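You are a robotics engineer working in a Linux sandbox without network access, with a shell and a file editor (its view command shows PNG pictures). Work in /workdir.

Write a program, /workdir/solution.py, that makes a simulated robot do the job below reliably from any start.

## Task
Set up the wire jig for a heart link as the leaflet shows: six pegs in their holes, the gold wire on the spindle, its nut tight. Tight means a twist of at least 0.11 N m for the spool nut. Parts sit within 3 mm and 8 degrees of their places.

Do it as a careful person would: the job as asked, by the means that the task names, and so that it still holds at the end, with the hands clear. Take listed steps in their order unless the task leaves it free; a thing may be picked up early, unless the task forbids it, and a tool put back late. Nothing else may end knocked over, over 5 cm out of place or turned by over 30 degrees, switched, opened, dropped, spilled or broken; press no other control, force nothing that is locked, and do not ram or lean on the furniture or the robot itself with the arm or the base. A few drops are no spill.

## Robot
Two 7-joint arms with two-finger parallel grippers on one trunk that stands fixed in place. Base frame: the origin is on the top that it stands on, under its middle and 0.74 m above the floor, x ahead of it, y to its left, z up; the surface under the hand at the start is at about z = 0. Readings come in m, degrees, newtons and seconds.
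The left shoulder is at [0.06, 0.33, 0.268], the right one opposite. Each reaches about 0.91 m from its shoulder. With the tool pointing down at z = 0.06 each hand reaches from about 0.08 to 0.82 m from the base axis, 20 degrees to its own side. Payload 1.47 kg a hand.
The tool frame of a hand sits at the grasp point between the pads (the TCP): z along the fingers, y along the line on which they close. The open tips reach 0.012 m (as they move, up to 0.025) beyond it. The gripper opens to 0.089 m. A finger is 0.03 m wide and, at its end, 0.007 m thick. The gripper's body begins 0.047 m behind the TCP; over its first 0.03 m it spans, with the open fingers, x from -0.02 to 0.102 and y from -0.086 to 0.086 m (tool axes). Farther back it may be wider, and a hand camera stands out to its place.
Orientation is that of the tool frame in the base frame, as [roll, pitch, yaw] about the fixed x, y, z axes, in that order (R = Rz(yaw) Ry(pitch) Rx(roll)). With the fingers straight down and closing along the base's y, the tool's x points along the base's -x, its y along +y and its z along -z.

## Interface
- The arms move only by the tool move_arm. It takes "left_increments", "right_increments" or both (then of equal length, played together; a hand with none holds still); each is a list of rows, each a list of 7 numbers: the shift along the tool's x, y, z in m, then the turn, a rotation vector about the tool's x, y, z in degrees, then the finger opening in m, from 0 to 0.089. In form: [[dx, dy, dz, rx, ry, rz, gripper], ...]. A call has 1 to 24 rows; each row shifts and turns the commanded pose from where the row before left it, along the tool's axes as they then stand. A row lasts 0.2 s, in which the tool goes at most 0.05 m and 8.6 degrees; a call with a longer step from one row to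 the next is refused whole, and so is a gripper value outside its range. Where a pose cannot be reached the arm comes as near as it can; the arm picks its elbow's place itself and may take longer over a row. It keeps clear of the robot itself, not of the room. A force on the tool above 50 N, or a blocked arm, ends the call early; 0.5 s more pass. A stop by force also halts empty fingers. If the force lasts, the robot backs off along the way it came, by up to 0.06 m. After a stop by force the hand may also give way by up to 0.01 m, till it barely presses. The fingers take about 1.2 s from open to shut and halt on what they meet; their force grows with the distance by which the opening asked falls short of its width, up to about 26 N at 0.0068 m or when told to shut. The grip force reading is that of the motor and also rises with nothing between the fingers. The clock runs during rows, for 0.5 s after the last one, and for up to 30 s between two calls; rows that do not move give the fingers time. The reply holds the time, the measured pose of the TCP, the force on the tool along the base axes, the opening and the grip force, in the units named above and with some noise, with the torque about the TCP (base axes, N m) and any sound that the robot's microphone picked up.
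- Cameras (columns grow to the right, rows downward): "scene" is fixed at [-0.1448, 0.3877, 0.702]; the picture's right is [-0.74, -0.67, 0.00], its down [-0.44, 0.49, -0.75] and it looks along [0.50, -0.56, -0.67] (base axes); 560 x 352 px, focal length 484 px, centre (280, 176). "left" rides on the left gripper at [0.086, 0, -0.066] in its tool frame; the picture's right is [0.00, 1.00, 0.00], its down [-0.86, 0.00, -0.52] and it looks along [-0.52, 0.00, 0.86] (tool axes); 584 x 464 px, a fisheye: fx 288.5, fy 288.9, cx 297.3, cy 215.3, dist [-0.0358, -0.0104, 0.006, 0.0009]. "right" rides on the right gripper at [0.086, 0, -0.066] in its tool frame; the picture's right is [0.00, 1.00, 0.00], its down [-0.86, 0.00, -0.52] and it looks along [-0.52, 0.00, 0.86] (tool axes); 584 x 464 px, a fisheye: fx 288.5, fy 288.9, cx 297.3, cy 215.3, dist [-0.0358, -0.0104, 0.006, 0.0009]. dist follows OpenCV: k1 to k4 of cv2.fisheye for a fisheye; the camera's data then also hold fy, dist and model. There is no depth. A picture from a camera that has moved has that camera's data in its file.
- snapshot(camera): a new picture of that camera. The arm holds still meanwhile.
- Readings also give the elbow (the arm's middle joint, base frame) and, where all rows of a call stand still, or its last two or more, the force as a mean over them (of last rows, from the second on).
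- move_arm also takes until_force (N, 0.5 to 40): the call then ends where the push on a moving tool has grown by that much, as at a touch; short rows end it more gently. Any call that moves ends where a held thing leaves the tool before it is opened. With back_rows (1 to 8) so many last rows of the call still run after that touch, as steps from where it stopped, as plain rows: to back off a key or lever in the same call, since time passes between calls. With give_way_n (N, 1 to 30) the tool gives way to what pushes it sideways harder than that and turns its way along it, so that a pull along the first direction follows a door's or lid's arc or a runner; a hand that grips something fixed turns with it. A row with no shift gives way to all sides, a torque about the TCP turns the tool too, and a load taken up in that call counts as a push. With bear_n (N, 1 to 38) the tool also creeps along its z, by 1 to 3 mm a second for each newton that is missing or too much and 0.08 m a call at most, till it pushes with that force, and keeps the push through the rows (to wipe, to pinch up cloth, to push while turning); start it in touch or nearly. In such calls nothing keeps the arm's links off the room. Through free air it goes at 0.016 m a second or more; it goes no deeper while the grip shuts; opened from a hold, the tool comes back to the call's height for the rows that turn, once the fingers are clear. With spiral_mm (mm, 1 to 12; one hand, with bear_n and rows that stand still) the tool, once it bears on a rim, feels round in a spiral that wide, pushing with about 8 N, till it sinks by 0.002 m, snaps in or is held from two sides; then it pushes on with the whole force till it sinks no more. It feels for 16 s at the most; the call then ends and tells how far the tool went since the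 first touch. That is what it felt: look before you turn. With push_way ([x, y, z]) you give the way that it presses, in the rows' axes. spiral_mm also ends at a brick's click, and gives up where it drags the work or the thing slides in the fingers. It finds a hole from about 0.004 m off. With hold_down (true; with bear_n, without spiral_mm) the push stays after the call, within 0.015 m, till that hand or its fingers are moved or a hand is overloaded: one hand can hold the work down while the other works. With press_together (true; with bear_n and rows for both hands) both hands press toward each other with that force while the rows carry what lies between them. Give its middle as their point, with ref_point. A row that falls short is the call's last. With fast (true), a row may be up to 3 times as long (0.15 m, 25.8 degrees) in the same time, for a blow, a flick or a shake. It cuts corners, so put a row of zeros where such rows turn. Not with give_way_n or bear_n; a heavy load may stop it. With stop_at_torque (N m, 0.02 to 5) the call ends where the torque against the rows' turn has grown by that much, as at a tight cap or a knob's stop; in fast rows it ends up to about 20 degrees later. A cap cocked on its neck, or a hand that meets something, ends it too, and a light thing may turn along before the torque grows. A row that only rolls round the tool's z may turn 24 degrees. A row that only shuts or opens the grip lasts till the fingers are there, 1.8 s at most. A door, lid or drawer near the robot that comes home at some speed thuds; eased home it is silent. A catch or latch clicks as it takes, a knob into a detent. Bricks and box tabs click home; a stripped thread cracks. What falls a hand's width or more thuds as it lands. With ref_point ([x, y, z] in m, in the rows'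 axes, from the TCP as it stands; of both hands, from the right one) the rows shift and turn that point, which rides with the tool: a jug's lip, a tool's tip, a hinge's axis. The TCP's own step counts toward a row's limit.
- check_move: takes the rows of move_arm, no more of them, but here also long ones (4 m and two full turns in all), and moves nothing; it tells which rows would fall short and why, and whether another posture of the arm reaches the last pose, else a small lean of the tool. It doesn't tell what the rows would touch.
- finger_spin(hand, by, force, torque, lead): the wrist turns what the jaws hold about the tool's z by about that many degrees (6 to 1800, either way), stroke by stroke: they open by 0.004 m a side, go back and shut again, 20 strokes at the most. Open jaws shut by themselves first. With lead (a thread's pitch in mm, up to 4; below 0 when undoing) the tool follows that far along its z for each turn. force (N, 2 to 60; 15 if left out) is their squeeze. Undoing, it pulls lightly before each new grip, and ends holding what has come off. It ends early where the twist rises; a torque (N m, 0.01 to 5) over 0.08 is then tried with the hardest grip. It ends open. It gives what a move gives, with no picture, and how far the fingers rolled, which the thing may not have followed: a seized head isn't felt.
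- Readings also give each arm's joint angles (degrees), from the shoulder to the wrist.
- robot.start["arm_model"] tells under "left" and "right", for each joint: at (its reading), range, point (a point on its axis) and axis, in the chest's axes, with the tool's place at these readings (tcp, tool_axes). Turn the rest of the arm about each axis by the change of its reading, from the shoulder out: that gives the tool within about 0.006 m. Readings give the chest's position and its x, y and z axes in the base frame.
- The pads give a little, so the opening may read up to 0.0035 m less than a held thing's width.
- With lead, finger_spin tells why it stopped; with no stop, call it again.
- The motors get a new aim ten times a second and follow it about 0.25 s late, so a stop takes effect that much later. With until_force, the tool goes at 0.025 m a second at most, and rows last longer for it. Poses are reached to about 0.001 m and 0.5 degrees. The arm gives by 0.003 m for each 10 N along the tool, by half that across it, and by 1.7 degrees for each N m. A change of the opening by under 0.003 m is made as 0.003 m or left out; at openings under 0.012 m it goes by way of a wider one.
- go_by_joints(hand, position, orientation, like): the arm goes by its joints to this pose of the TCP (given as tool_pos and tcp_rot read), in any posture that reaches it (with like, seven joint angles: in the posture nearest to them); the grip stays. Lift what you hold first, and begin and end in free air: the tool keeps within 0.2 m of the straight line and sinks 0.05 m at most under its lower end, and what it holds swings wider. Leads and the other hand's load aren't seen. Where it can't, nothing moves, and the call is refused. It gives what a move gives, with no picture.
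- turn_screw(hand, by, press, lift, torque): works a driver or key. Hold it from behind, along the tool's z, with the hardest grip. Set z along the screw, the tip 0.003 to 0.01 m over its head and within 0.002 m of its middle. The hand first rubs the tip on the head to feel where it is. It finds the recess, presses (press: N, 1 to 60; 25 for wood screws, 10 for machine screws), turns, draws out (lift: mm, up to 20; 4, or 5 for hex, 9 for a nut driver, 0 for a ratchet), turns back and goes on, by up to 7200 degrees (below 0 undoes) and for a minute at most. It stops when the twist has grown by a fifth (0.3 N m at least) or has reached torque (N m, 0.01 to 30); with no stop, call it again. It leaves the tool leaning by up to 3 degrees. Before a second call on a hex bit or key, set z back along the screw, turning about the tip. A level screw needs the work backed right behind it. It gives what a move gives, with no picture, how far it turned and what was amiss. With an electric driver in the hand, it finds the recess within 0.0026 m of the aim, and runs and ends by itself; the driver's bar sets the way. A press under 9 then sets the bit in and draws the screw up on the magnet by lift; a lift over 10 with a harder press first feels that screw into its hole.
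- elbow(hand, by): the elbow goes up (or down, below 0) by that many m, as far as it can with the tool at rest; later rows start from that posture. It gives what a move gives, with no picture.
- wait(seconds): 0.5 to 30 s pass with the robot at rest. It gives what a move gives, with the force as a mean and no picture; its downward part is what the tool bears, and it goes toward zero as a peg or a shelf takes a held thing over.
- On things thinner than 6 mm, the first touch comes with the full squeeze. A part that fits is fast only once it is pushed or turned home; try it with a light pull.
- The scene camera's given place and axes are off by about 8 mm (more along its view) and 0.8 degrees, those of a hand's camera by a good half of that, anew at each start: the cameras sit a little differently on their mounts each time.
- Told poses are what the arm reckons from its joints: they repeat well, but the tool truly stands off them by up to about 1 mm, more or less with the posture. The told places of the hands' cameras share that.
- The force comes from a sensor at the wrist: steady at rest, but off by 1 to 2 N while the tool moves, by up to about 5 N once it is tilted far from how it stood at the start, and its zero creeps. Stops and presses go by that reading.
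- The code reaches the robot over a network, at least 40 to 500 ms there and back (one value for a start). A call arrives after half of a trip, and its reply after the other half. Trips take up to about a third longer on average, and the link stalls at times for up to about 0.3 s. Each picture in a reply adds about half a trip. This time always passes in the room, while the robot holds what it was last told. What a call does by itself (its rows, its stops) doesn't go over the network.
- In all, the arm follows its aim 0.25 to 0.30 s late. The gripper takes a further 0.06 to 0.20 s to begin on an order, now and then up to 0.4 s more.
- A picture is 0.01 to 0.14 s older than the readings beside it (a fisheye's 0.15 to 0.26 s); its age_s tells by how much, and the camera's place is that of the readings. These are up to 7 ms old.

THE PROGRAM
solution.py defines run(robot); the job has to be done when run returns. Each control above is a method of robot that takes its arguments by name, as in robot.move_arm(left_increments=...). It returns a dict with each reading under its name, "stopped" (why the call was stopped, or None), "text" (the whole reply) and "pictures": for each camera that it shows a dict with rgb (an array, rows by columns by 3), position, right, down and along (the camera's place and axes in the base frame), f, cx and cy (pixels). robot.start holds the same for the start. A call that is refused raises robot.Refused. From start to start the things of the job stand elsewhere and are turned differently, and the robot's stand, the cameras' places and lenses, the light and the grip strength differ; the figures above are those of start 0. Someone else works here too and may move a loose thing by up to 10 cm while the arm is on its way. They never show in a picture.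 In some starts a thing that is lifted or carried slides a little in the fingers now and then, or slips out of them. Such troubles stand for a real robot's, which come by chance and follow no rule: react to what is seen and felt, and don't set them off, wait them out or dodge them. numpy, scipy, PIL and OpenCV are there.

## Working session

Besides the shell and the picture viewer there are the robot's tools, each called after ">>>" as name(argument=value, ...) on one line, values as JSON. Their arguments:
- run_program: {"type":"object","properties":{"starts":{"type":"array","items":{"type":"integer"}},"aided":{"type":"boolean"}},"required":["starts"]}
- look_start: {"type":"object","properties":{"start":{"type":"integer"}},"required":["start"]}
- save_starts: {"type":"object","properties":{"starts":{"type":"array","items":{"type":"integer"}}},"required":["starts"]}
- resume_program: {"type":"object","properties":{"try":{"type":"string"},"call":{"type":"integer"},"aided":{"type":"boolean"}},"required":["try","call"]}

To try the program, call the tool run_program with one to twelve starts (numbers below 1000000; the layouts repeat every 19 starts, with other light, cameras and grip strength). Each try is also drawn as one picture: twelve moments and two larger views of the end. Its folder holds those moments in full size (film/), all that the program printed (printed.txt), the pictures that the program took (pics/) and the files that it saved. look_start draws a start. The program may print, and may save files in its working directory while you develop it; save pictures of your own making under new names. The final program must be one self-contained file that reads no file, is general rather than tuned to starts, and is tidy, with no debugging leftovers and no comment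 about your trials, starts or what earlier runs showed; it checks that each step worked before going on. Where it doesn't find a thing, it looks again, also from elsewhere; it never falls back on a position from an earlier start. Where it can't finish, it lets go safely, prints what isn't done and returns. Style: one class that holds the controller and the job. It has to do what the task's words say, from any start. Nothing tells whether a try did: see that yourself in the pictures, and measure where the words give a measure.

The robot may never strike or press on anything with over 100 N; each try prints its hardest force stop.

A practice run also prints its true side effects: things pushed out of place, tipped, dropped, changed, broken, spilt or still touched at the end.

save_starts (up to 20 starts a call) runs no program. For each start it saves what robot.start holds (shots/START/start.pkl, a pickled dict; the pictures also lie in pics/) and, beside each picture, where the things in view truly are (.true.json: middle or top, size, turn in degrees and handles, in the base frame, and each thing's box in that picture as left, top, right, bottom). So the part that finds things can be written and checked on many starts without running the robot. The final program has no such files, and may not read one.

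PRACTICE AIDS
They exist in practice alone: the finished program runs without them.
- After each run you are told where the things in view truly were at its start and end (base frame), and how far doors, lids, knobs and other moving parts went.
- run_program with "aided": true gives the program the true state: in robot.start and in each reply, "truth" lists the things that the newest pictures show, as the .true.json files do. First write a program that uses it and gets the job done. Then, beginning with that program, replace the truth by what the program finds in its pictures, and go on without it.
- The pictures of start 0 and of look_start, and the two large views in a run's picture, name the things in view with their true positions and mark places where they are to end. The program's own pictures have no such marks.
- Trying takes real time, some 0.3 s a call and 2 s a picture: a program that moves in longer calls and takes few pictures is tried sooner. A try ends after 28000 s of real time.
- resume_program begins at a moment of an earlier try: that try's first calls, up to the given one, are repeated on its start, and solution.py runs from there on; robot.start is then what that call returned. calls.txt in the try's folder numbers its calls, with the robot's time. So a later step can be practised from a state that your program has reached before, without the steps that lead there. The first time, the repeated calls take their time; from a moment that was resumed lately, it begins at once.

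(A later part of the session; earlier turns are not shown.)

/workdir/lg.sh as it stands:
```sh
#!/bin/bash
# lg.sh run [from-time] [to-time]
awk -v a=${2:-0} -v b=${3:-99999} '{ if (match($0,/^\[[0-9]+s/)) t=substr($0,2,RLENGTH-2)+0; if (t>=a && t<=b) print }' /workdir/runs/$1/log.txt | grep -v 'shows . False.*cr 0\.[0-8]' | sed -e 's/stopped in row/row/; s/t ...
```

>>> resume_program(try="010_start1", call=259, aided=true)

```text
start 1: the program crashed; ended at 515 s after 12 calls; force stops 0; side effects: wj side0 is still touched; picture: runs/013_start1/film.png
truly, at the start (base frame, m): large peg middle [0.468, -0.138, 0.022], turned 140.0 degrees; large peg middle [0.449, 0.016, 0.022], turned -1.0 degrees; slim peg middle [0.37, 0.165, 0.03], turned -90.0 degrees; slim peg middle [0.29, 0.22, 0.03], turned -90.0 degrees; medium peg middle [0.431, 0.151, 0.025], turned 58.0 degrees; medium peg middle [0.399, 0.272, 0.025], turned -158.0 degrees; jig spool middle [0.462, -0.046, 0.029], turned -26.0 degrees; spool nut middle [0.256, -0.313, 0.017], turned -135.0 degrees; wire jig middle [0.335, -0.08, 0.049], turned -90.0 degrees; work board middle [0.35, -0.08, 0.011], turned -90.0 degrees; leaflet middle [0.614, -0.067, 0.133], turned -90.0 degrees
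truly, at the end (base frame, m): large peg middle [0.349, -0.062, 0.04], turned -179.0 degrees; large peg middle [0.349, -0.034, 0.04], turned -1.0 degrees; slim peg middle [0.323, -0.069, 0.054], turned 43.0 degrees; slim peg middle [0.29, 0.22, 0.03], turned -90.0 degrees; medium peg middle [0.431, 0.151, 0.025], turned 58.0 degrees; medium peg middle [0.399, 0.272, 0.025], turned -158.0 degrees; jig spool middle [0.462, -0.046, 0.029], turned -26.0 degrees; spool nut middle [0.256, -0.313, 0.017], turned -135.0 degrees; wire jig middle [0.335, -0.08, 0.049], turned -90.0 degrees; work board middle [0.35, -0.08, 0.011], turned -90.0 degrees; leaflet middle [0.614, -0.067, 0.133], turned -90.0 degrees
[316.8 -64.8  76.7]
home [0. 0. 0.] [-2.3  1.2 -0.9] dt 9.0 : it sank and bears again, or is held from two side
[([0.32, -0.062, 0.046], 4, 44.0), ([0.29, 0.22, 0.03], 0, -90.0), ([0.335, -0.08, 0.049], 0, -90.0)]
(0.0025, 0) [2.8 0.1 8.9] [ 0.7  1.8 -1.6] dt 8.3 : it sank and bears again, or is held from two side
[([0.322, -0.061, 0.046], 4, 44.0), ([0.29, 0.22, 0.03], 0, -90.0), ([0.335, -0.08, 0.049], 0, -90.0)]
Traceback (most recent call last):
  File "solution.py", line 1152, in run
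    spiral(off)
    ~~~~~~^^^^^
  File "solution.py", line 1146, in spiral
    print(tag,(p1-p0)*1e3,(j.pose(h)[0]-p0)*1e3,'dt %.1f'%(j.reading['time']-t),j.reading['stopped'][28:-45])
                                                                                ~~~~~~~~~~~~~~~~~~~~^^^^^^^^
TypeError: 'NoneType' object is not subscriptable
```

>>> resume_program(try="010_start1", call=551, aided=true)

```text
start 1: the program crashed; ended at 960 s after 2 calls; force stops 0; side effects: wj spool is still touched; picture: runs/014_start1/film.png
truly, at the start (base frame, m): large peg middle [0.468, -0.138, 0.022], turned 140.0 degrees; large peg middle [0.449, 0.016, 0.022], turned -1.0 degrees; slim peg middle [0.37, 0.165, 0.03], turned -90.0 degrees; slim peg middle [0.29, 0.22, 0.03], turned -90.0 degrees; medium peg middle [0.431, 0.151, 0.025], turned 58.0 degrees; medium peg middle [0.399, 0.272, 0.025], turned -158.0 degrees; jig spool middle [0.462, -0.046, 0.029], turned -26.0 degrees; spool nut middle [0.256, -0.313, 0.017], turned -135.0 degrees; wire jig middle [0.335, -0.08, 0.049], turned -90.0 degrees; work board middle [0.35, -0.08, 0.011], turned -90.0 degrees; leaflet middle [0.614, -0.067, 0.133], turned -90.0 degrees
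truly, at the end (base frame, m): large peg middle [0.349, -0.062, 0.04], turned -179.0 degrees; large peg middle [0.349, -0.034, 0.04], turned -1.0 degrees; slim peg middle [0.321, -0.063, 0.046], turned 44.0 degrees; medium peg middle [0.377, -0.048, 0.043], turned -15.0 degrees; medium peg middle [0.293, -0.048, 0.043], turned -53.0 degrees; jig spool middle [0.334, -0.143, 0.057], turned -72.0 degrees; spool nut middle [0.256, -0.313, 0.017], turned -136.0 degrees; wire jig middle [0.335, -0.08, 0.049], turned -90.0 degrees; work board middle [0.35, -0.08, 0.011], turned -90.0 degrees; leaflet middle [0.614, -0.067, 0.133], turned -90.0 degrees
[329.9 439.6 250.3]
Traceback (most recent call last):
  File "solution.py", line 1148, in run
    spiral('home')
    ~~~~~~^^^^^^^^
  File "solution.py", line 1146, in spiral
    print(tag,(p1-p0)*1e3,(j.pose(h)[0]-p0)*1e3,'dt %.1f'%(j.reading['time']-t),j.reading['stopped'][28:-45])
                                                                                ~~~~~~~~~~~~~~~~~~~~^^^^^^^^
TypeError: 'NoneType' object is not subscriptable
```

>>> resume_program(try="010_start1", call=592, aided=true)

```text
start 1: the program ran to its end; ended at 1078 s after 18 calls; force stops 0; side effects: wj nut is still touched; picture: runs/015_start1/film.png
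truly, at the start (base frame, m): large peg middle [0.468, -0.138, 0.022], turned 140.0 degrees; large peg middle [0.449, 0.016, 0.022], turned -1.0 degrees; slim peg middle [0.37, 0.165, 0.03], turned -90.0 degrees; slim peg middle [0.29, 0.22, 0.03], turned -90.0 degrees; medium peg middle [0.431, 0.151, 0.025], turned 58.0 degrees; medium peg middle [0.399, 0.272, 0.025], turned -158.0 degrees; jig spool middle [0.462, -0.046, 0.029], turned -26.0 degrees; spool nut middle [0.256, -0.313, 0.017], turned -135.0 degrees; wire jig middle [0.335, -0.08, 0.049], turned -90.0 degrees; work board middle [0.35, -0.08, 0.011], turned -90.0 degrees; leaflet middle [0.614, -0.067, 0.133], turned -90.0 degrees
truly, at the end (base frame, m): large peg middle [0.347, -0.062, 0.04], turned 180.0 degrees; large peg middle [0.348, -0.034, 0.04], turned -2.0 degrees; slim peg middle [0.319, -0.062, 0.046], turned 43.0 degrees; medium peg middle [0.375, -0.049, 0.043], turned -16.0 degrees; medium peg middle [0.291, -0.047, 0.043], turned -54.0 degrees; jig spool middle [0.331, -0.141, 0.057], turned -75.0 degrees; spool nut middle [0.331, -0.142, 0.092], turned 120.0 degrees; wire jig middle [0.333, -0.08, 0.049], turned -91.0 degrees; work board middle [0.35, -0.08, 0.011], turned -90.0 degrees; leaflet middle [0.614, -0.067, 0.133], turned -90.0 degrees
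[ 335.1 -141.5  114. ]
home [0. 0. 0.] [-2.2  0.4 -0.6] dt 9.2 : it sank and bears again, or is held from two side
[([0.333, -0.142, 0.092], 0, 119.0), ([0.334, -0.08, 0.049], 0, -91.0)]
(0.0025, 0) [ 2.4 -0.5  3.9] [-2.2  1.2 -1. ] dt 12.8 : it sank and bears again, or is held from two side
[([0.332, -0.142, 0.092], 0, 120.0), ([0.333, -0.08, 0.049], 0, -91.0)]
(0, -0.003) [ 0.2 -2.9  3.8] [-1.9  1.1 -1. ] dt 11.9 : it sank and bears again, or is held from two side
[([0.332, -0.142, 0.092], 0, 120.0), ([0.333, -0.08, 0.049], 0, -91.0)]
(-0.002, 0.002) [-1.6  2.5  3.4] [-3.2  0.8 -1.7] dt 9.0 : it sank and bears again, or is held from two side
[([0.331, -0.142, 0.092], 0, 120.0), ([0.333, -0.08, 0.049], 0, -91.0)]
```

```bash
cd /workdir && echo --7; ./lg.sh 011_start7 190 | grep -v 'no reach\|in_hand\|shows\|^ [a-z]* [a-z]* \[' | cut -c1-140 | grep -v 'STEP [2-6]\|slim\|medium\|stop'; grep 'no reach' runs/011_start7/log.txt | sort | uniq -c | sort -rn | head -30;  echo --8; ./lg.sh 011_start8 190 | grep -v 'no reach\|in_hand\|shows' | tail -22| cut -c1-140; echo --11;  ./lg.sh 011_start11 140 760| grep -v 'no reach\|in_hand\|shows\|^ [sm][a-z]* [a-z]* *\[' | cut -c1-140
```

```text
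--7
[215s v28] STEP 1 large peg
[226s v29] plan large peg [277.9 240.5 20.] t90 err[-0.1 0.4 -0.] tt90 -> move left rho 203 lean 0 gap 38
[234s v30] plan large peg [277.9 240.5 20.] t90 err[-0.1 0.4 0.] tt90 -> move left rho 203 lean 0 gap 38
[246s v31] close left large peg [277.8 240.4 20.1] t90 err[-0.2 0.3 0.1] tt90 gap 21.8 local [-7.1 0.3 16.7]
[248s v31] SETBACK RuntimeError('the large peg has to be laid down where it can be taken better')
[332s v41] survey {'thorough': False} cpu 27 done [0] jig [284.8 52.1 37. 0.1]
 spool [287.3 -149.7 28.6] t0 err[0.3 0.3 -0.4] tt0
[332s v41] STEP 1 large peg
[363s v42] plan large peg [380.9 239.2 20.] t90 err[-0.2 0.2 0.] tt90 -> pass left rho 282 lean 0 gap 38
[372s v43] plan large peg [380.9 239.2 20.] t90 err[-0. 0.2 0.] tt90 -> pass left rho 281 lean 0 gap 38
[386s v44] close left large peg [381. 239.2 20.1] t90 err[0. 0.2 0.1] tt90 gap 4.8 local [-24.7 -0.5 17.3]
[411s v46] close right large peg [369.8 -1.8 239.9] t86 err[0.7 -0.8 0.5] tt90 gap 22.1 local [-0.2 0.1 21.4]
[714s v85] plan spool [287.3 -149.7 28.6] t0 err[0.3 0.3 -0.4] tt0 -> seat right rho 247 lean 0 gap 68
[721s v86] plan spool [287.7 -149.6 28.5] t0 err[0.7 0.4 -0.5] tt0 -> seat right rho 247 lean 0 gap 68
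[736s v87] close right spool [287.8 -149.8 28.6] t0 err[0.8 0.2 -0.4] tt0 gap 51.3 local [1.4 0.1 21.2]
[765s v91] STEP 7 spool nut
[775s v92] plan spool nut [166.6 -233.4 16.4] t0 err[0.6 0.6 -0.6] tt0 -> move right rho 183 lean -20 gap 43
[914s v93] plan spool nut [166.8 -233.5 16.5] t0 err[0.8 0.5 -0.5] tt0 -> move right rho 183 lean -20 gap 43
[1034s v94] close right spool nut [166.8 -233.5 16.6] t0 err[0.8 0.5 -0.4] tt0 gap 26.9 local [0.4 0.4 25.9]
[1036s v94] SETBACK RuntimeError('the spool nut has to be laid down where it can be taken better')
[1153s v110] survey {'thorough': True} cpu 10 done [0, 1, 2, 3, 4, 5, 6] jig [284.9 52.1 37. 0.2]
[1153s v110] STEP 7 spool nut
[1172s v111] plan spool nut [199.9 -229.7 16.5] t0 err[0.9 0.3 -0.5] tt0 -> seat left rho 46 lean 0 gap 43
[1181s v112] plan spool nut [199.6 -230.3 16.4] t0 err[0.6 -0.3 -0.6] tt0 -> seat left rho 46 lean 0 gap 43
[1195s v113] close left spool nut [199.6 -230.3 16.4] t0 err[0.6 -0.3 -0.6] tt0 gap 27.9 local [-0.2 0.4 22.1]
[1207s v113] SETBACK RuntimeError('the left arm fell short: out of reach')
      3      no reach left [ 166.8 -233.5   41.8] 94 0
      3      no reach left [ 166.8 -233.5   41.8] 79 0
      3      no reach left [ 166.8 -233.5   41.8] 64 0
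      3      no reach left [ 166.8 -233.5   41.8] 49 0
      3      no reach left [ 166.8 -233.5   41.8] 34 0
      3      no reach left [ 166.8 -233.5   41.8] 334 0
      3      no reach left [ 166.8 -233.5   41.8] 319 0
      3      no reach left [ 166.8 -233.5   41.8] 304 0
      3      no reach left [ 166.8 -233.5   41.8] 289 0
      3      no reach left [ 166.8 -233.5   41.8] 274 0
      3      no reach left [ 166.8 -233.5   41.8] 259 0
      3      no reach left [ 166.8 -233.5   41.8] 244 0
      3      no reach left [ 166.8 -233.5   41.8] 229 0
      3      no reach left [ 166.8 -233.5   41.8] 214 0
      3      no reach left [ 166.8 -233.5   41.8] 199 0
      3      no reach left [ 166.8 -233.5   41.8] 19 0
      3      no reach left [ 166.8 -233.5   41.8] 184 0
      3      no reach left [ 166.8 -233.5   41.8] 169 0
      3      no reach left [ 166.8 -233.5   41.8] 154 0
      3      no reach left [ 166.8 -233.5   38.8] 94 0
      3      no reach left [ 166.8 -233.5   38.8] 79 0
      3      no reach left [ 166.8 -233.5   38.8] 64 0
      3      no reach left [ 166.8 -233.5   38.8] 49 0
      3      no reach left [ 166.8 -233.5   38.8] 34 0
      3      no reach left [ 166.8 -233.5   38.8] 334 0
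      3      no reach left [ 166.8 -233.5   38.8] 319 0
      3      no reach left [ 166.8 -233.5   38.8] 304 0
      3      no reach left [ 166.8 -233.5   38.8] 289 0
      3      no reach left [ 166.8 -233.5   38.8] 274 0
      3      no reach left [ 166.8 -233.5   38.8] 259 0
--8
[205s v26] stop left [298.9 -112.5 65.5] [0.0, 0.3, 0.8] row 7 (left hand): touch
[211s v28] STEP 1 large peg
[216s v29] plan large peg [327. 8.9 20.] t90 err[-0.1 -0.1 -0.] tt90 -> move left rho 141 lean 0 gap 38
[221s v30] plan large peg [327.3 9. 20.1] t90 err[0.3 0. 0.1] tt90 -> move left rho 141 lean 0 gap 38
[234s v31] close left large peg [327.1 9.1 20.2] t90 err[0. 0.1 0.2] tt90 gap 22.0 local [-0.9 -0.3 17.5]
[235s v31] SETBACK RuntimeError('the large peg has to be laid down where it can be taken better')
[326s v41] survey {'thorough': False} cpu 24 done [0] jig [284.9 -98. 37.2 0.1]
 spool [401.3 -210.9 28.7] t0 err[0.3 0.1 -0.3] tt0
 spool nut [193.5 -319.6 16.5] t0 err[0.5 0.4 -0.5] tt0
 large peg [360.6 0.2 20.] t90 err[-0.3 -0.8 -0.] tt90
 medium peg [398.2 206.9 30.] t0 err[-0.8 -0.1 0.] tt0
 medium peg [303. 252.2 30.] t0 err[0. -0.8 0.] tt0
 slim peg [319.9 114. 35.] t0 err[-0.1 -1. -0.] tt0
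 slim peg [239.6 168.9 35.] t0 err[-0.4 -1.1 -0.] tt0
[326s v41] STEP 1 large peg
[355s v42] plan large peg [360.6 0.2 20.] t90 err[-0.3 -0.8 -0.] tt90 -> move left rho 139 lean 0 gap 38
[360s v43] plan large peg [360.7 0.1 20.] t90 err[-0.2 -0.9 0.] tt90 -> move left rho 139 lean 0 gap 38
[372s v44] close left large peg [360.5 0.2 20.2] t90 err[-0.4 -0.8 0.2] tt90 gap 21.7 local [-0.5 0.3 16.3]
[374s v44] SETBACK RuntimeError('the large peg has to be laid down where it can be taken better')
--11
[143s v21] survey {'thorough': False} cpu 28 done [] jig [334.9 -47.7 36.9 0.]
 large peg [456. -162.7 27.] t0 err[-0. 0.3 0.] tt0
 large peg [332.4 103.4 20.] t90 err[-0.6 -0.7 -0.] tt90
[143s v21] STEP 0 large peg
[173s v22] plan large peg [456. -162.7 27.] t0 err[-0. 0.3 0.] tt0 -> seat right rho 262 lean 0 gap 38
[180s v23] plan large peg [455.9 -162.5 27.] t0 err[-0.1 0.5 -0.] tt0 -> seat right rho 262 lean 0 gap 38
[196s v24] close right large peg [455.8 -162.5 26.9] t0 err[-0.2 0.5 -0.1] tt0 gap 22.1 local [-0.7 0.3 21.7]
[200s v24] stop right [362.1 -74.3 119.1] [-0.1, -0.1, 0.3] row 4 (right hand): the held thing left the tool; the comma | 
[200s v24] SETBACK RuntimeError('the right arm fell short: row 4 (right hand): the held thing left the tool; the commanded pose is now the m
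[273s v34] survey {'thorough': False} cpu 27 done [] jig [335.1 -48. 36.8 -0.]
 large peg [332.3 103.7 20.1] t90 err[-0.7 -0.4 0.1] tt90
 large peg [447.1 -98.4 20.] t90 err[0.5 -0.4 0.] tt90
[273s v34] STEP 0 large peg
[303s v35] plan large peg [447.1 -98.4 20.] t90 err[0.5 -0.4 0.] tt90 -> pass right rho 67 lean 0 gap 38
[314s v36] plan large peg [446.9 -98.5 20.] t90 err[0.4 -0.4 -0.] tt90 -> pass right rho 67 lean 0 gap 38
[329s v37] close right large peg [447. -98.4 20.] t90 err[0.4 -0.4 -0.] tt90 gap 4.8 local [-23.8 0.2 16.3]
[353s v39] close left large peg [369.1 -1. 240.7] t94 err[-0.8 -1. 1.] tt90 gap 21.8 local [-0.1 -0.2 21.5]
[386s v41] stop left [347.5 -61.4 77.] [-0.7, 0.3, 1.8] row 3 (left hand): touch
[397s v43] stop left [348.9 -61.9 67.4] [-0.5, 0.2, 1.2] row 7 (left hand): touch
[403s v45] STEP 1 large peg
[409s v46] plan large peg [332.3 103.7 20.1] t90 err[-0.7 -0.4 0.1] tt90 -> move left rho 218 lean 0 gap 38
[416s v47] plan large peg [332.4 103.7 20.] t90 err[-0.6 -0.4 0.] tt90 -> move left rho 218 lean 0 gap 38
[430s v48] close left large peg [332.4 103.9 20.] t90 err[-0.6 -0.3 0.] tt90 gap 21.8 local [0.1 0.2 17.8]
[432s v48] SETBACK RuntimeError('the large peg has to be laid down where it can be taken better')
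[447s v48] stop left [420.5 70.3 37.9] [-0.5, 0.1, 1.3] row 4 (left hand): touch
[557s v64] survey {'thorough': True} cpu 35 done [0] jig [335. -47.8 36.8 0.]
 large peg [420.3 68.9 20.] t90 err[-0.6 -0.1 -0.] tt90
[557s v64] STEP 1 large peg
[598s v65] plan large peg [420.3 68.9 20.] t90 err[-0.6 -0.1 -0.] tt90 -> pass left rho 129 lean 0 gap 38
[604s v66] plan large peg [420.3 69. 20.1] t90 err[-0.7 0. 0.1] tt90 -> pass left rho 129 lean 0 gap 38
[616s v67] close left large peg [420.5 69.1 20.3] t90 err[-0.5 0.1 0.3] tt90 gap 4.8 local [-24.4 0. 16.1]
[646s v69] close right large peg [370.3 -1.6 241.7] t87 err[0.4 -1.6 1.4] tt90 gap 21.8 local [-0.3 -0.1 21.8]
[666s v69] SETBACK RuntimeError('the right arm fell short: out of reach')
[680s v69] stop right [425.5 -40.7 40.4] [-0.3, 0.2, 0.6] row 4 (right hand): touch
[753s v79] survey {'thorough': False} cpu 25 done [0] jig [335.3 -48.1 36.8 -0.1]
 large peg [441.1 -40.7 23.1] t49 err[-0.2 -0.7 0.8] tt47
[753s v79] STEP 1 large peg
```

```bash
cd /workdir && ls && wc -l src/*.py && cat src/p0.py
```

```text
a.png
b.png
base0.py
base1.py
caltest.py
dev
fittest.py
lg.sh
mk.sh
pics
runs
sheet.py
sheet0.png
sheet1.png
shots
solution.py
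src
start0
t_jig.py
util.py
vu.py
  443 src/p0.py
  228 src/p1.py
  464 src/p2.py
 1135 total
"""Sets up the wire jig for a heart link: six pegs, the spool of gold wire and its nut.

Lengths are in metres and angles in degrees. Parts are stacks of cylinders, found by colour and fitted to the edges
in the hand cameras' pictures. The jig is found by its holes, which also serve to calibrate those cameras.
"""
import collections
import functools
import itertools

import cv2
import numpy as np
from scipy.optimize import least_squares
from scipy.spatial.transform import Rotation

# Measured along a part's axis from the middle of its body: the body spans +-half and the pin lies below it.
# Fingers take it by `depth` from the top, or up to `shank` from below when the other hand is to take over.
Kind = collections.namedtuple("Kind", "name colour radius half pin bevel depth shank cylinders rings")
Part = collections.namedtuple("Part", "kind centre axis")
Step = collections.namedtuple("Step", "kind place entry push")
Grasp = collections.namedtuple("Grasp", "purpose hand position axes width gap")

LARGE = Kind("large peg", "white", 0.011, 0.008, 0.01, 0.00015, 0.012, -0.0095,
             ((0.011, -0.008, 0.008), (0.002, -0.018, -0.008)), ())
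SLIM = Kind("slim peg", "brass", 0.004, 0.014, 0.01, 0.00035, 0.013, -0.003,
            ((0.004, -0.014, 0.014), (0.002, -0.024, -0.014)), ())
MEDIUM = Kind("medium peg", "black", 0.006, 0.011, 0.01, 0.00035, 0.014, -0.004,
              ((0.006, -0.011, 0.011), (0.002, -0.021, -0.011)), ())
SPOOL = Kind("spool", "pink", 0.026, 0.0195, 0.0, 0.00025, 0.02, -0.005,
             ((0.026, 0.0175, 0.0195), (0.026, -0.0195, -0.0175), (0.0215, -0.0175, 0.0175)), (0.0045, 0.0145))
NUT = Kind("spool nut", "brass", 0.0137, 0.0075, 0.0, 0.0002, 0.01, -0.003,
           ((0.0136, -0.002, 0.0075), (0.009, -0.0075, -0.002)), (0.004,))
ROD = Kind("spindle", None, 0.004, 0.026, 0.0, 0.0, 0.0, 0.0, ((0.004, -0.026, 0.026),), ())

# Heights of the surfaces, and the jig in its own frame: the origin is the middle hole, the spindle lies toward -y.
MAT, RACK, PLATE, SPINDLE_TOP = 0.009, 0.021, 0.037, 0.089
PITCH, SPINDLE = 0.014, -0.094
HOLES = PITCH * np.array([(i, j, 0) for i in range(-3, 4) for j in range(-3, 4)])
PLATE_CORNERS = np.array([(-0.06, -0.127, 0), (0.06, -0.127, 0), (0.06, 0.063, 0), (-0.06, 0.063, 0)])

# The leaflet's steps in its order: where the part's middle ends up, the height at which it starts to go on, and how
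# far it goes on by a push.
STEPS = (Step(LARGE, (PITCH, -PITCH, 0.008), PLATE, 0.01), Step(LARGE, (PITCH, PITCH, 0.008), PLATE, 0.01),
         Step(SLIM, (-PITCH, -PITCH, 0.014), PLATE, 0.01), Step(SLIM, (-PITCH, PITCH, 0.014), PLATE, 0.01),
         Step(MEDIUM, (3 * PITCH, 0, 0.011), PLATE, 0.01), Step(MEDIUM, (-3 * PITCH, 0, 0.011), PLATE, 0.01),
         Step(SPOOL, (0, SPINDLE, 0.0197), SPINDLE_TOP, 0.052), Step(NUT, (0, SPINDLE, 0.047), SPINDLE_TOP, 0.0044))
NUT_TORQUE, NUT_LEAD = 0.16, 1.25

UP = np.array([0.0, 0.0, 1.0])
SIDE = {"left": 1, "right": -1}
OTHER = {"left": "right", "right": "left"}
SHOULDER = {hand: np.array([0.06, 0.33 * side, 0.268]) for hand, side in SIDE.items()}
PARKED_JOINTS = [-32, -32, 0, 145, 13, 75, -127]
OPEN, SHUT = 0.089, 0.0
HAND_OVER = np.array([0.37, 0.0, 0.24])
MOUNT = np.r_[0.086, 0, -0.066, Rotation.from_matrix([[0, -0.856, -0.517], [1, 0, 0], [0, -0.517, 0.856]]).as_rotvec()]
MAT_TINT = np.array([-0.2, -0.05, 4.1])
MAP_CORNER, MAP_SHAPE = np.array([-0.05, -0.75]), (800, 1500)


# ---------------------------------------------------------------- geometry

def dot(a, b):
    return (a * b).sum(-1, keepdims=True)


def unit(v):
    return v / (np.linalg.norm(v, axis=-1, keepdims=True) + 1e-12)


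def apart(a, b):
    return np.linalg.norm(a - b, axis=-1)


def angle_between(a, b):
    return np.degrees(np.arccos(np.clip(a @ b, -1, 1)))


def heading(v):
    return np.degrees(np.arctan2(v[1], v[0]))


def turn(axis, degrees):
    return Rotation.from_rotvec(np.multiply(axis, degrees), degrees=True).as_matrix()


def pointing_down(yaw, lean=0.0):
    """Tool axes with the camera toward the robot at yaw 0; a lean above 0 raises the camera's side."""
    return turn(UP, yaw) @ turn([0, 1, 0], lean) @ np.diag([-1.0, 1.0, -1.0])


def placed(pose, points):
    return pose[:3] + np.asarray(points) @ turn(UP, pose[3]).T


def lattice(xs, ys, z):
    return np.stack(np.meshgrid(xs, ys, [z], indexing="ij"), -1)[:, :, 0]


def carried(held, position, axes):
    """A part given in the tool's frame, in the base frame."""
    return Part(held.kind, position + axes @ held.centre, axes @ held.axis)


def in_tool(part, position, axes):
    """A part in the tool's frame, as the closed pads centre it."""
    flat = np.array([1, 0, 1])
    return Part(part.kind, (part.centre - position) @ axes * flat, unit(part.axis @ axes * flat))


def tool_for(held, centre, axis, near_axes):
    """The tool pose nearest to near_axes that brings the held part to this centre and axis."""
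    now = near_axes @ held.axis
    axes = turn(unit(np.cross(now, axis)), angle_between(now, axis)) @ near_axes
    return centre - axes @ held.centre, axes


def rims(part):
    """Points round both ends of each of the part's cylinders."""
    across = unit(np.cross(part.axis, (0.3, 0.5, 0.7)))
    circle = Rotation.from_rotvec(np.arange(24)[:, None] * np.pi / 12 * part.axis).apply(across)
    return np.array([np.vstack([part.centre + height * part.axis + radius * circle for height in (low, high)])
                     for radius, low, high in part.kind.cylinders])


def underside(part):
    return rims(part)[..., 2].min()


# ---------------------------------------------------------------- the arms and their grippers

def winding(hand, position, axes, near=180.0):
    """How far the tool is turned from having its camera face the arm's base; the wrist's stops lie at 0 and 360."""
    _, _, z, w = Rotation.from_matrix(axes @ np.diag([-1.0, 1.0, -1.0])).as_quat()
    turned = 2 * np.degrees(np.arctan2(z, w)) - heading(position - SHOULDER[hand])
    return near + (turned - near + 180) % 360 - 180


def strain(hand, position, axes):
    """A cost that grows as the wrist nears its stops, the shoulder or the end of its reach."""
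    flange = position - 0.247 * axes[:, 2] - SHOULDER[hand]
    along = flange @ axes[:, 2]
    wrist = np.hypot(along, apart(flange, along * axes[:, 2]) - 0.076)
    wound = abs(winding(hand, position, axes) - 180)
    if wound > 168 or not 0.138 < wrist < 0.64:
        return np.inf
    return 60 * max(0.19 - wrist, 0) + 40 * max(wrist - 0.52, 0) + 0.08 * max(wound - 140, 0)


def outward(hand, position, radius):
    radial = (position - SHOULDER[hand]) * (1, 1, 0)
    return position + unit(radial) * max(radius - np.linalg.norm(radial), 0)


def way(hand, start, wound, goal, pace=0.045):
    """Poses a row apart from start to goal; the tool turns the way round that keeps the wrist off its stops."""
    (position, axes), (goal_position, goal_axes) = start, goal
    spin = winding(hand, *goal) + heading(goal_position - SHOULDER[hand]) - wound - heading(position - SHOULDER[hand])
    swing = Rotation.from_matrix(axes.T @ turn(UP, -spin) @ goal_axes).as_rotvec(degrees=True)
    count = int(max(apart(position, goal_position) / pace, (abs(spin) + np.linalg.norm(swing)) / 8.4)) + 1
    return [(position + (goal_position - position) * share, turn(UP, spin * share) @ axes @ turn(swing, share))
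            for share in np.linspace(0, 1, count + 1)]


def rows_through(poses, opening):
    return [np.r_[(b - a) @ a_axes, Rotation.from_matrix(a_axes.T @ b_axes).as_rotvec(degrees=True), opening].tolist()
            for (a, a_axes), (b, b_axes) in zip(poses, poses[1:])]


def tip_reach(gap):
    return np.sqrt(0.055 ** 2 - (gap / 2 - 0.009) ** 2) - 0.030


def gripper_boxes(gap):
    """Boxes in the tool's frame: fingertips, fingers and knuckles in pairs, then the body, the wrist and the camera."""
    half, tip, boxes = gap / 2, tip_reach(gap), []
    for x, y, behind, ahead in ((0.015, 0.008, 0.04, 0.0), (0.011, 0.016, 0.06, 0.016), (0.012, 0.042, 0.075, 0.04)):
        boxes.append([(-x, half, tip - behind), (x, half + y, tip - ahead)])
        boxes.append([(-x, -half - y, tip - behind), (x, -half, tip - ahead)])
    return np.array(boxes + [[(-0.025, -0.062, -0.085), (0.04, 0.062, -0.047)],
                             [(-0.052, -0.062, -0.30), (0.045, 0.062, -0.075)],
                             [(0.04, -0.018, -0.11), (0.105, 0.018, -0.05)]])


@functools.lru_cache(maxsize=64)
def gripper_skin(gap):
    skin = []
    for k, (low, high) in enumerate(gripper_boxes(gap)):
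        counts = np.ceil((high - low) / (0.003 if k < 2 else 0.007)).astype(int) + 1
        points = np.stack(np.meshgrid(*map(np.linspace, low, high, counts)), -1).reshape(-1, 3)
        skin.append(points[(np.isclose(points, low) | np.isclose(points, high)).any(1)])
    return np.vstack(skin)


def grips(part):
    """Ways to take a part: to seat it, to pass it to the other hand, or only to move it to a better place."""
    kind, centre, axis = part
    yaws = range(0, 360, 15) if abs(axis[2]) > 0.94 else (heading(axis), heading(axis) + 180)
    shank_width = 2 * max(radius for radius, low, _ in kind.cylinders if low < kind.shank)
    for yaw, lean in itertools.product(yaws, (0, -10, 10, -20, 20, -30, 30, 45, 60)):
        axes = pointing_down(yaw, lean)
        sideways, _, along = axis @ axes
        cost, ahead = abs(lean) / 10, axes[:, 2]
        if along < (-0.9999 if kind is NUT else -0.93):
            for less in (0, 0.003):
                tip = centre + axis * (kind.half - kind.depth + less + 0.0075 * abs(sideways))
                yield cost + 700 * less, "seat", tip, axes, 2 * kind.radius
        shank = centre + axis * (kind.shank - 0.015 * abs(sideways))
        if along > 0.98:
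            yield cost + 10, "pass", shank, axes, shank_width
        for depth in (0.008, 0.005, 0.003):
            if sideways < -0.98:
                yield cost + 13 - 300 * depth, "pass", shank + depth * ahead, axes, shank_width
            for shift in (0, -0.007, 0.007):
                tip = centre + axis * (0.003 if kind is NUT else 0) + depth * ahead + shift * axes[:, 0]
                yield cost + 25 - 300 * depth + 200 * abs(shift), "move", tip, axes, 2 * kind.radius
        if abs(axis[2]) > 0.94:
            for depth in (0.006, 0.004):
                yield cost + 28 - 300 * depth, "move", centre + UP * (kind.half - depth), axes, 2 * kind.radius


# ---------------------------------------------------------------- pictures

def project(view, points):
    ray = (points - view["eye"]) @ view["axes"]
    radius = np.hypot(ray[..., 0], ray[..., 1]) + 1e-12
    angle = np.arctan2(radius, ray[..., 2])
    scale = angle * np.polyval(np.r_[view["dist"][::-1], 1.0], angle ** 2) / radius
    return ray[..., :2] * scale[..., None] * (view["f"], view["fy"]) + (view["cx"], view["cy"])


def sample(image, pixels, blend=cv2.INTER_LINEAR):
    flat = np.asarray(pixels, np.float32).reshape(-1, 2)
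    values = cv2.remap(image, np.resize(flat, (len(flat) // 256 + 1, 256, 2)), None, blend)
    return values.reshape((-1,) + image.shape[2:])[:len(flat)].reshape(np.shape(pixels)[:-1] + image.shape[2:])


def seen(view, layer, points):
    return sample(view[layer], project(view, points))


def band(value, low, high, soft):
    return np.clip(np.minimum(value - low, high - value) / soft + 0.5, 0, 1)


def mounted(view, mount):
    return dict(view, eye=view["tool"] + view["tool_axes"] @ mount[:3],
                axes=view["tool_axes"] @ Rotation.from_rotvec(mount[3:6]).as_matrix())


def open_field(view):
    """The part of the picture that neither the gripper nor the lens's rim covers."""
    mask = np.zeros(view["rgb"].shape[:2], np.uint8)
    cv2.circle(mask, (int(view["cx"]), int(view["cy"])), 280, 1, -1)
    for box in gripper_boxes(view["gap"])[:7]:
        points = np.array(list(itertools.product(*np.linspace(*box, 3).T)))
        pixels = project(view, view["tool"] + points @ view["tool_axes"].T)
        cv2.fillConvexPoly(mask, cv2.convexHull(pixels.astype(np.int32)), 0)
    return mask.astype(np.float32)


def prepared(picture, tool, tool_axes, gap, mount, mat_tint):
    """A picture with its camera's pose and a layer for each material. Colours are judged against the green mat."""
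    view = mounted(dict(picture, tool=tool, tool_axes=tool_axes, gap=gap), mount)
    view["colour"] = cv2.GaussianBlur(picture["rgb"].astype(np.float32), (0, 0), 0.6)
    view["red"], view["open"] = view["colour"][..., 0].copy(), open_field(view)
    red, green, blue = np.log(cv2.GaussianBlur(view["colour"], (0, 0), 0.6) + 6).transpose(2, 0, 1)
    tint = np.dstack([red - green, blue - (red + green) / 2, (red + green + blue) / 3])
    mat = tint[(tint[..., 0] < -0.11) & (abs(tint[..., 1] + 0.05) < 0.15) & (view["open"] > 0)]
    view["mat_tint"] = np.median(mat, axis=0) if len(mat) > 3000 else mat_tint
    red, blue, light = (tint - view["mat_tint"]).astype(np.float32).transpose(2, 0, 1)
    view["green"] = band(red, -0.1, 0.1, 0.04) * band(blue, -0.2, 0.15, 0.05)
    view["wood"] = band(red, 0.28, 9, 0.04) * band(blue, -9, -0.12, 0.05)
    view["white"] = band(red + blue / 4, 0.15, 0.27, 0.04) * band(blue, -0.2, 0.15, 0.08) * band(light, 0, 9, 0.3)
    view["pink"] = band(red + blue / 4, 0.265, 0.4, 0.04) * band(blue, -0.16, 0.15, 0.06) * band(light, 0.1, 9, 0.3)
    view["black"] = band(red, 0.09, 0.32, 0.08) * band(blue, -0.2, 0.25, 0.1) * band(light, -9, 0, 0.3)
    view["brass"] = np.maximum(band(blue, -9, -0.6, 0.2), 0.7 * band(view["colour"][..., 1], 245, 999, 10))
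    return view


def consensus(views, layer, points):
    """A layer at these points, averaged over the views with most weight on the nearest."""
    weights = [seen(view, "open", points) / apart(points, view["eye"]) ** 4 for view in views]
    return sum(w * seen(view, layer, points) for view, w in zip(views, weights)) / (sum(weights) + 5)


# ---------------------------------------------------------------- the jig

def spots(view, points):
    """How much each of these points of the plate looks like a hole: dark, in a bright ring."""
    around = np.min([seen(view, "red", points + 0.005 * turn(UP, a)[0]) for a in range(0, 360, 60)], axis=0)
    return np.clip((around - seen(view, "red", points)) / (around + 10) * 2.5 - 0.25, 0, 1)


def hole_pixels(view, pose):
    """The middles of the holes near where this pose puts them, and which of them are clearly seen."""
    steps = np.arange(-18, 19) / 3000
    offsets = lattice(steps, steps, 0.0).reshape(-1, 3)
    radius = np.linalg.norm(offsets, axis=1)
    middles = placed(pose, HOLES)
    for window in (0.006, 0.006, 0.004, 0.004):
        patch = seen(view, "red", middles[:, None] + offsets)
        ring = patch[:, (radius > 0.0042) & (radius < 0.006)]
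        level = np.median(ring, axis=1) + 1
        dark = np.clip((0.9 - patch / level[:, None]) / 0.4, 0, 1) * (radius < window)
        middles = middles + dark @ offsets / (dark.sum(1, keepdims=True) + 1e-6)
    width = 2 * np.sqrt(dark.sum(1) / np.pi) / 3000
    clean = (abs(width - 0.0053) < 0.0012) & (ring.std(1) < 0.15 * level) & (seen(view, "open", middles) > 0.9)
    return project(view, middles), clean


def fit_jig(view, pose):
    """The pose (x, y, z, yaw) moved onto the holes in the view, and the number of holes that agree."""
    for _ in range(2):
        pixels, clean = hole_pixels(view, pose)
        if clean.sum() < 6:
            return pose, 0
        fit = least_squares(lambda x: (project(view, placed(x, HOLES)) - pixels)[clean].ravel(), pose,
                            loss="cauchy", f_scale=0.5, x_scale=[1e-3, 1e-3, 1e-3, 1])
        pose = fit.x
    return pose, int((np.hypot(*fit.fun.reshape(-1, 2).T) < 0.8).sum())


def jig_merit(view, pose):
    """The evidence for a pose from the plate's rim and from the holes."""
    ends = np.roll(PLATE_CORNERS, -1, 0)
    rim, across = np.linspace(PLATE_CORNERS, ends, 14)[1:-1], np.cross(unit(ends - PLATE_CORNERS), UP) * 0.004
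    inner, outer, holes = placed(pose, rim - across), placed(pose, rim + across), placed(pose, HOLES)
    a, b = seen(view, "colour", inner), seen(view, "colour", outer)
    contrast = np.clip(4 * np.abs(a - b).max(-1) / (a.mean(-1) + 10), 0, 1)
    return (((contrast - 0.5) * seen(view, "open", inner) * seen(view, "open", outer)).sum()
            + ((spots(view, holes) - 0.3) * seen(view, "open", holes)).sum())


def spot_jig(view):
    """The jig's pose, searched for in the whole view, or None."""
    step, size = 0.002, 260
    points = lattice(*(view["eye"][:2, None] + step * (np.arange(size) - size / 2)), PLATE)
    holes = cv2.dilate((spots(view, points) * seen(view, "open", points)).astype(np.float32), np.ones((2, 2)))
    holes, best = cv2.GaussianBlur(holes, (0, 0), 0.6), (0,)
    for yaw in range(0, 90, 2):
        votes = holes
        for way in turn(UP, yaw).T[:2, :2] * PITCH / step:
            votes = sum(cv2.warpAffine(votes, np.array([[1, 0, k * way[1]], [0, 1, k * way[0]]]), (size, size))
                        for k in range(-3, 4))
        best = max(best, (votes.max(), yaw, np.unravel_index(votes.argmax(), votes.shape)))
    if best[0] < 8:
        return None
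    rough, _ = fit_jig(view, np.r_[points[best[2]] - (step / 2, step / 2, 0), best[1]])
    options = [np.r_[placed(rough, (i * PITCH, j * PITCH, 0)), rough[3] + quarter]
               for i in range(-2, 3) for j in range(-2, 3) for quarter in (0, 90, -180, -90)]
    pose, count = fit_jig(view, max(options, key=lambda option: jig_merit(view, option)))
    return pose if count >= 12 and jig_merit(view, pose) > 15 and abs(pose[2] - PLATE) < 0.015 else None


def calibrated(views, mount):
    """The camera's place on its hand from views of the jig's holes, or None where these don't agree."""
    sightings = [(view, spot_jig(view)) for view in views]
    sightings = [(view, pose, *hole_pixels(view, pose)) for view, pose in sightings if pose is not None]
    if len(sightings) < 4:
        return None

    def errors(x):
        holes = placed((x[6], x[7], PLATE, x[8]), HOLES)
        return np.concatenate([(project(mounted(view, x), holes) - pixels)[clean].ravel()
                               for view, _, pixels, clean in sightings])

    fit = least_squares(errors, np.r_[mount, sightings[0][1][[0, 1, 3]]], loss="soft_l1", f_scale=0.3,
                        x_scale=[1e-3] * 3 + [1e-2] * 3 + [1e-3, 1e-3, 1])
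    return fit.x[:6] if np.percentile(abs(fit.fun), 95) < 1.8 else None


# ---------------------------------------------------------------- the map of heights, in cells of a millimetre

def cells(points):
    return ((points[..., :2] - MAP_CORNER) * 1000)[..., ::-1]


def height_at(ground, points):
    return sample(ground, cells(points), cv2.INTER_NEAREST)


def build_up(ground, points, height):
    mask = np.zeros(MAP_SHAPE, np.uint8)
    cv2.fillConvexPoly(mask, cv2.convexHull(np.round(cells(points)).astype(np.int32)), 1)
    np.maximum(ground, np.float32(height), out=ground, where=mask > 0)


def patches(mask, points):
    """The rectangles round the connected patches of a mask over these points, the largest first."""
    contours, _ = cv2.findContours(mask.astype(np.uint8), cv2.RETR_EXTERNAL, cv2.CHAIN_APPROX_SIMPLE)
    return [cv2.boxPoints(cv2.minAreaRect(points[c[:, 0, 1], c[:, 0, 0], :2].astype(np.float32)))
            for c in sorted(contours, key=cv2.contourArea, reverse=True)]


def furniture(views, jig):
    """The map of what stays: the board, the racks on it, the leaflet that leans back behind it and the robot's feet."""
    ground = np.zeros(MAP_SHAPE, np.float32)
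    xs, ys = (corner + np.arange(size) / 1000 for corner, size in zip(MAP_CORNER, MAP_SHAPE))
    points = lattice(xs[::2], ys[::2], MAT)
    green = (consensus(views, "green", points) > 0.5).astype(np.uint8)
    board = patches(cv2.morphologyEx(green, cv2.MORPH_OPEN, np.ones((7, 7))), points)
    if not board:
        raise RuntimeError("the work board isn't seen")
    build_up(ground, board[0], MAT)
    on_board = cv2.erode(ground[::2, ::2], np.ones((9, 9))) > 0
    off_jig = (abs((points - jig[:3]) @ turn(UP, jig[3]) - PLATE_CORNERS.mean(0))[..., :2] > (0.075, 0.11)).any(-1)
    wood = consensus(views, "wood", points + UP * (RACK - MAT)) * on_board * off_jig > 0.5
    for box in patches(cv2.morphologyEx(wood.astype(np.uint8), cv2.MORPH_OPEN, np.ones((6, 6))), points):
        if apart(box[0], box[2]) > 0.08:
            build_up(ground, box, RACK)
    foot = board[0][:, 0].max() + 0.012
    covered = consensus(views, "wood", lattice([foot + 0.035], ys, 0.0)) < 0.5
    covered = cv2.dilate(covered.astype(np.uint8), np.ones((1, 61)))
    np.maximum(ground, np.clip((xs[:, None] - foot) / np.tan(np.radians(25)), 0, 0.275) * covered, out=ground)
    circle = np.array([turn(UP, a)[0] for a in range(0, 360, 15)])
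    for middle in SHOULDER.values():
        build_up(ground, middle + 0.065 * circle, 0.015)
        build_up(ground, middle + 0.05 * circle, 0.4)
    build_up(ground, 0.06 * circle, 0.4)
    return ground, foot


def widened(ground, millimetres):
    size = 2 * millimetres + 1
    return cv2.dilate(ground, cv2.getStructuringElement(cv2.MORPH_ELLIPSE, (size, size)))


def clearance(ground, position, axes, *gaps):
    """The least height of the gripper above the ground."""
    points = position + np.vstack([gripper_skin(gap) for gap in gaps]) @ axes.T
    return (points[:, 2] - height_at(ground, points)).min()


def crowding(grounds, position, axes, *gaps):
    """A cost for little room round the gripper; grounds are the same map, widened more and more."""
    for ground, cost in zip(grounds, (np.inf, 5, 2, 0.7)):
        if clearance(ground, position, axes, *gaps) < 0.0008:
            return cost
    return 0.0


def margins(ground):
    return [widened(ground, millimetres) for millimetres in (1, 2, 4, 7)]
```

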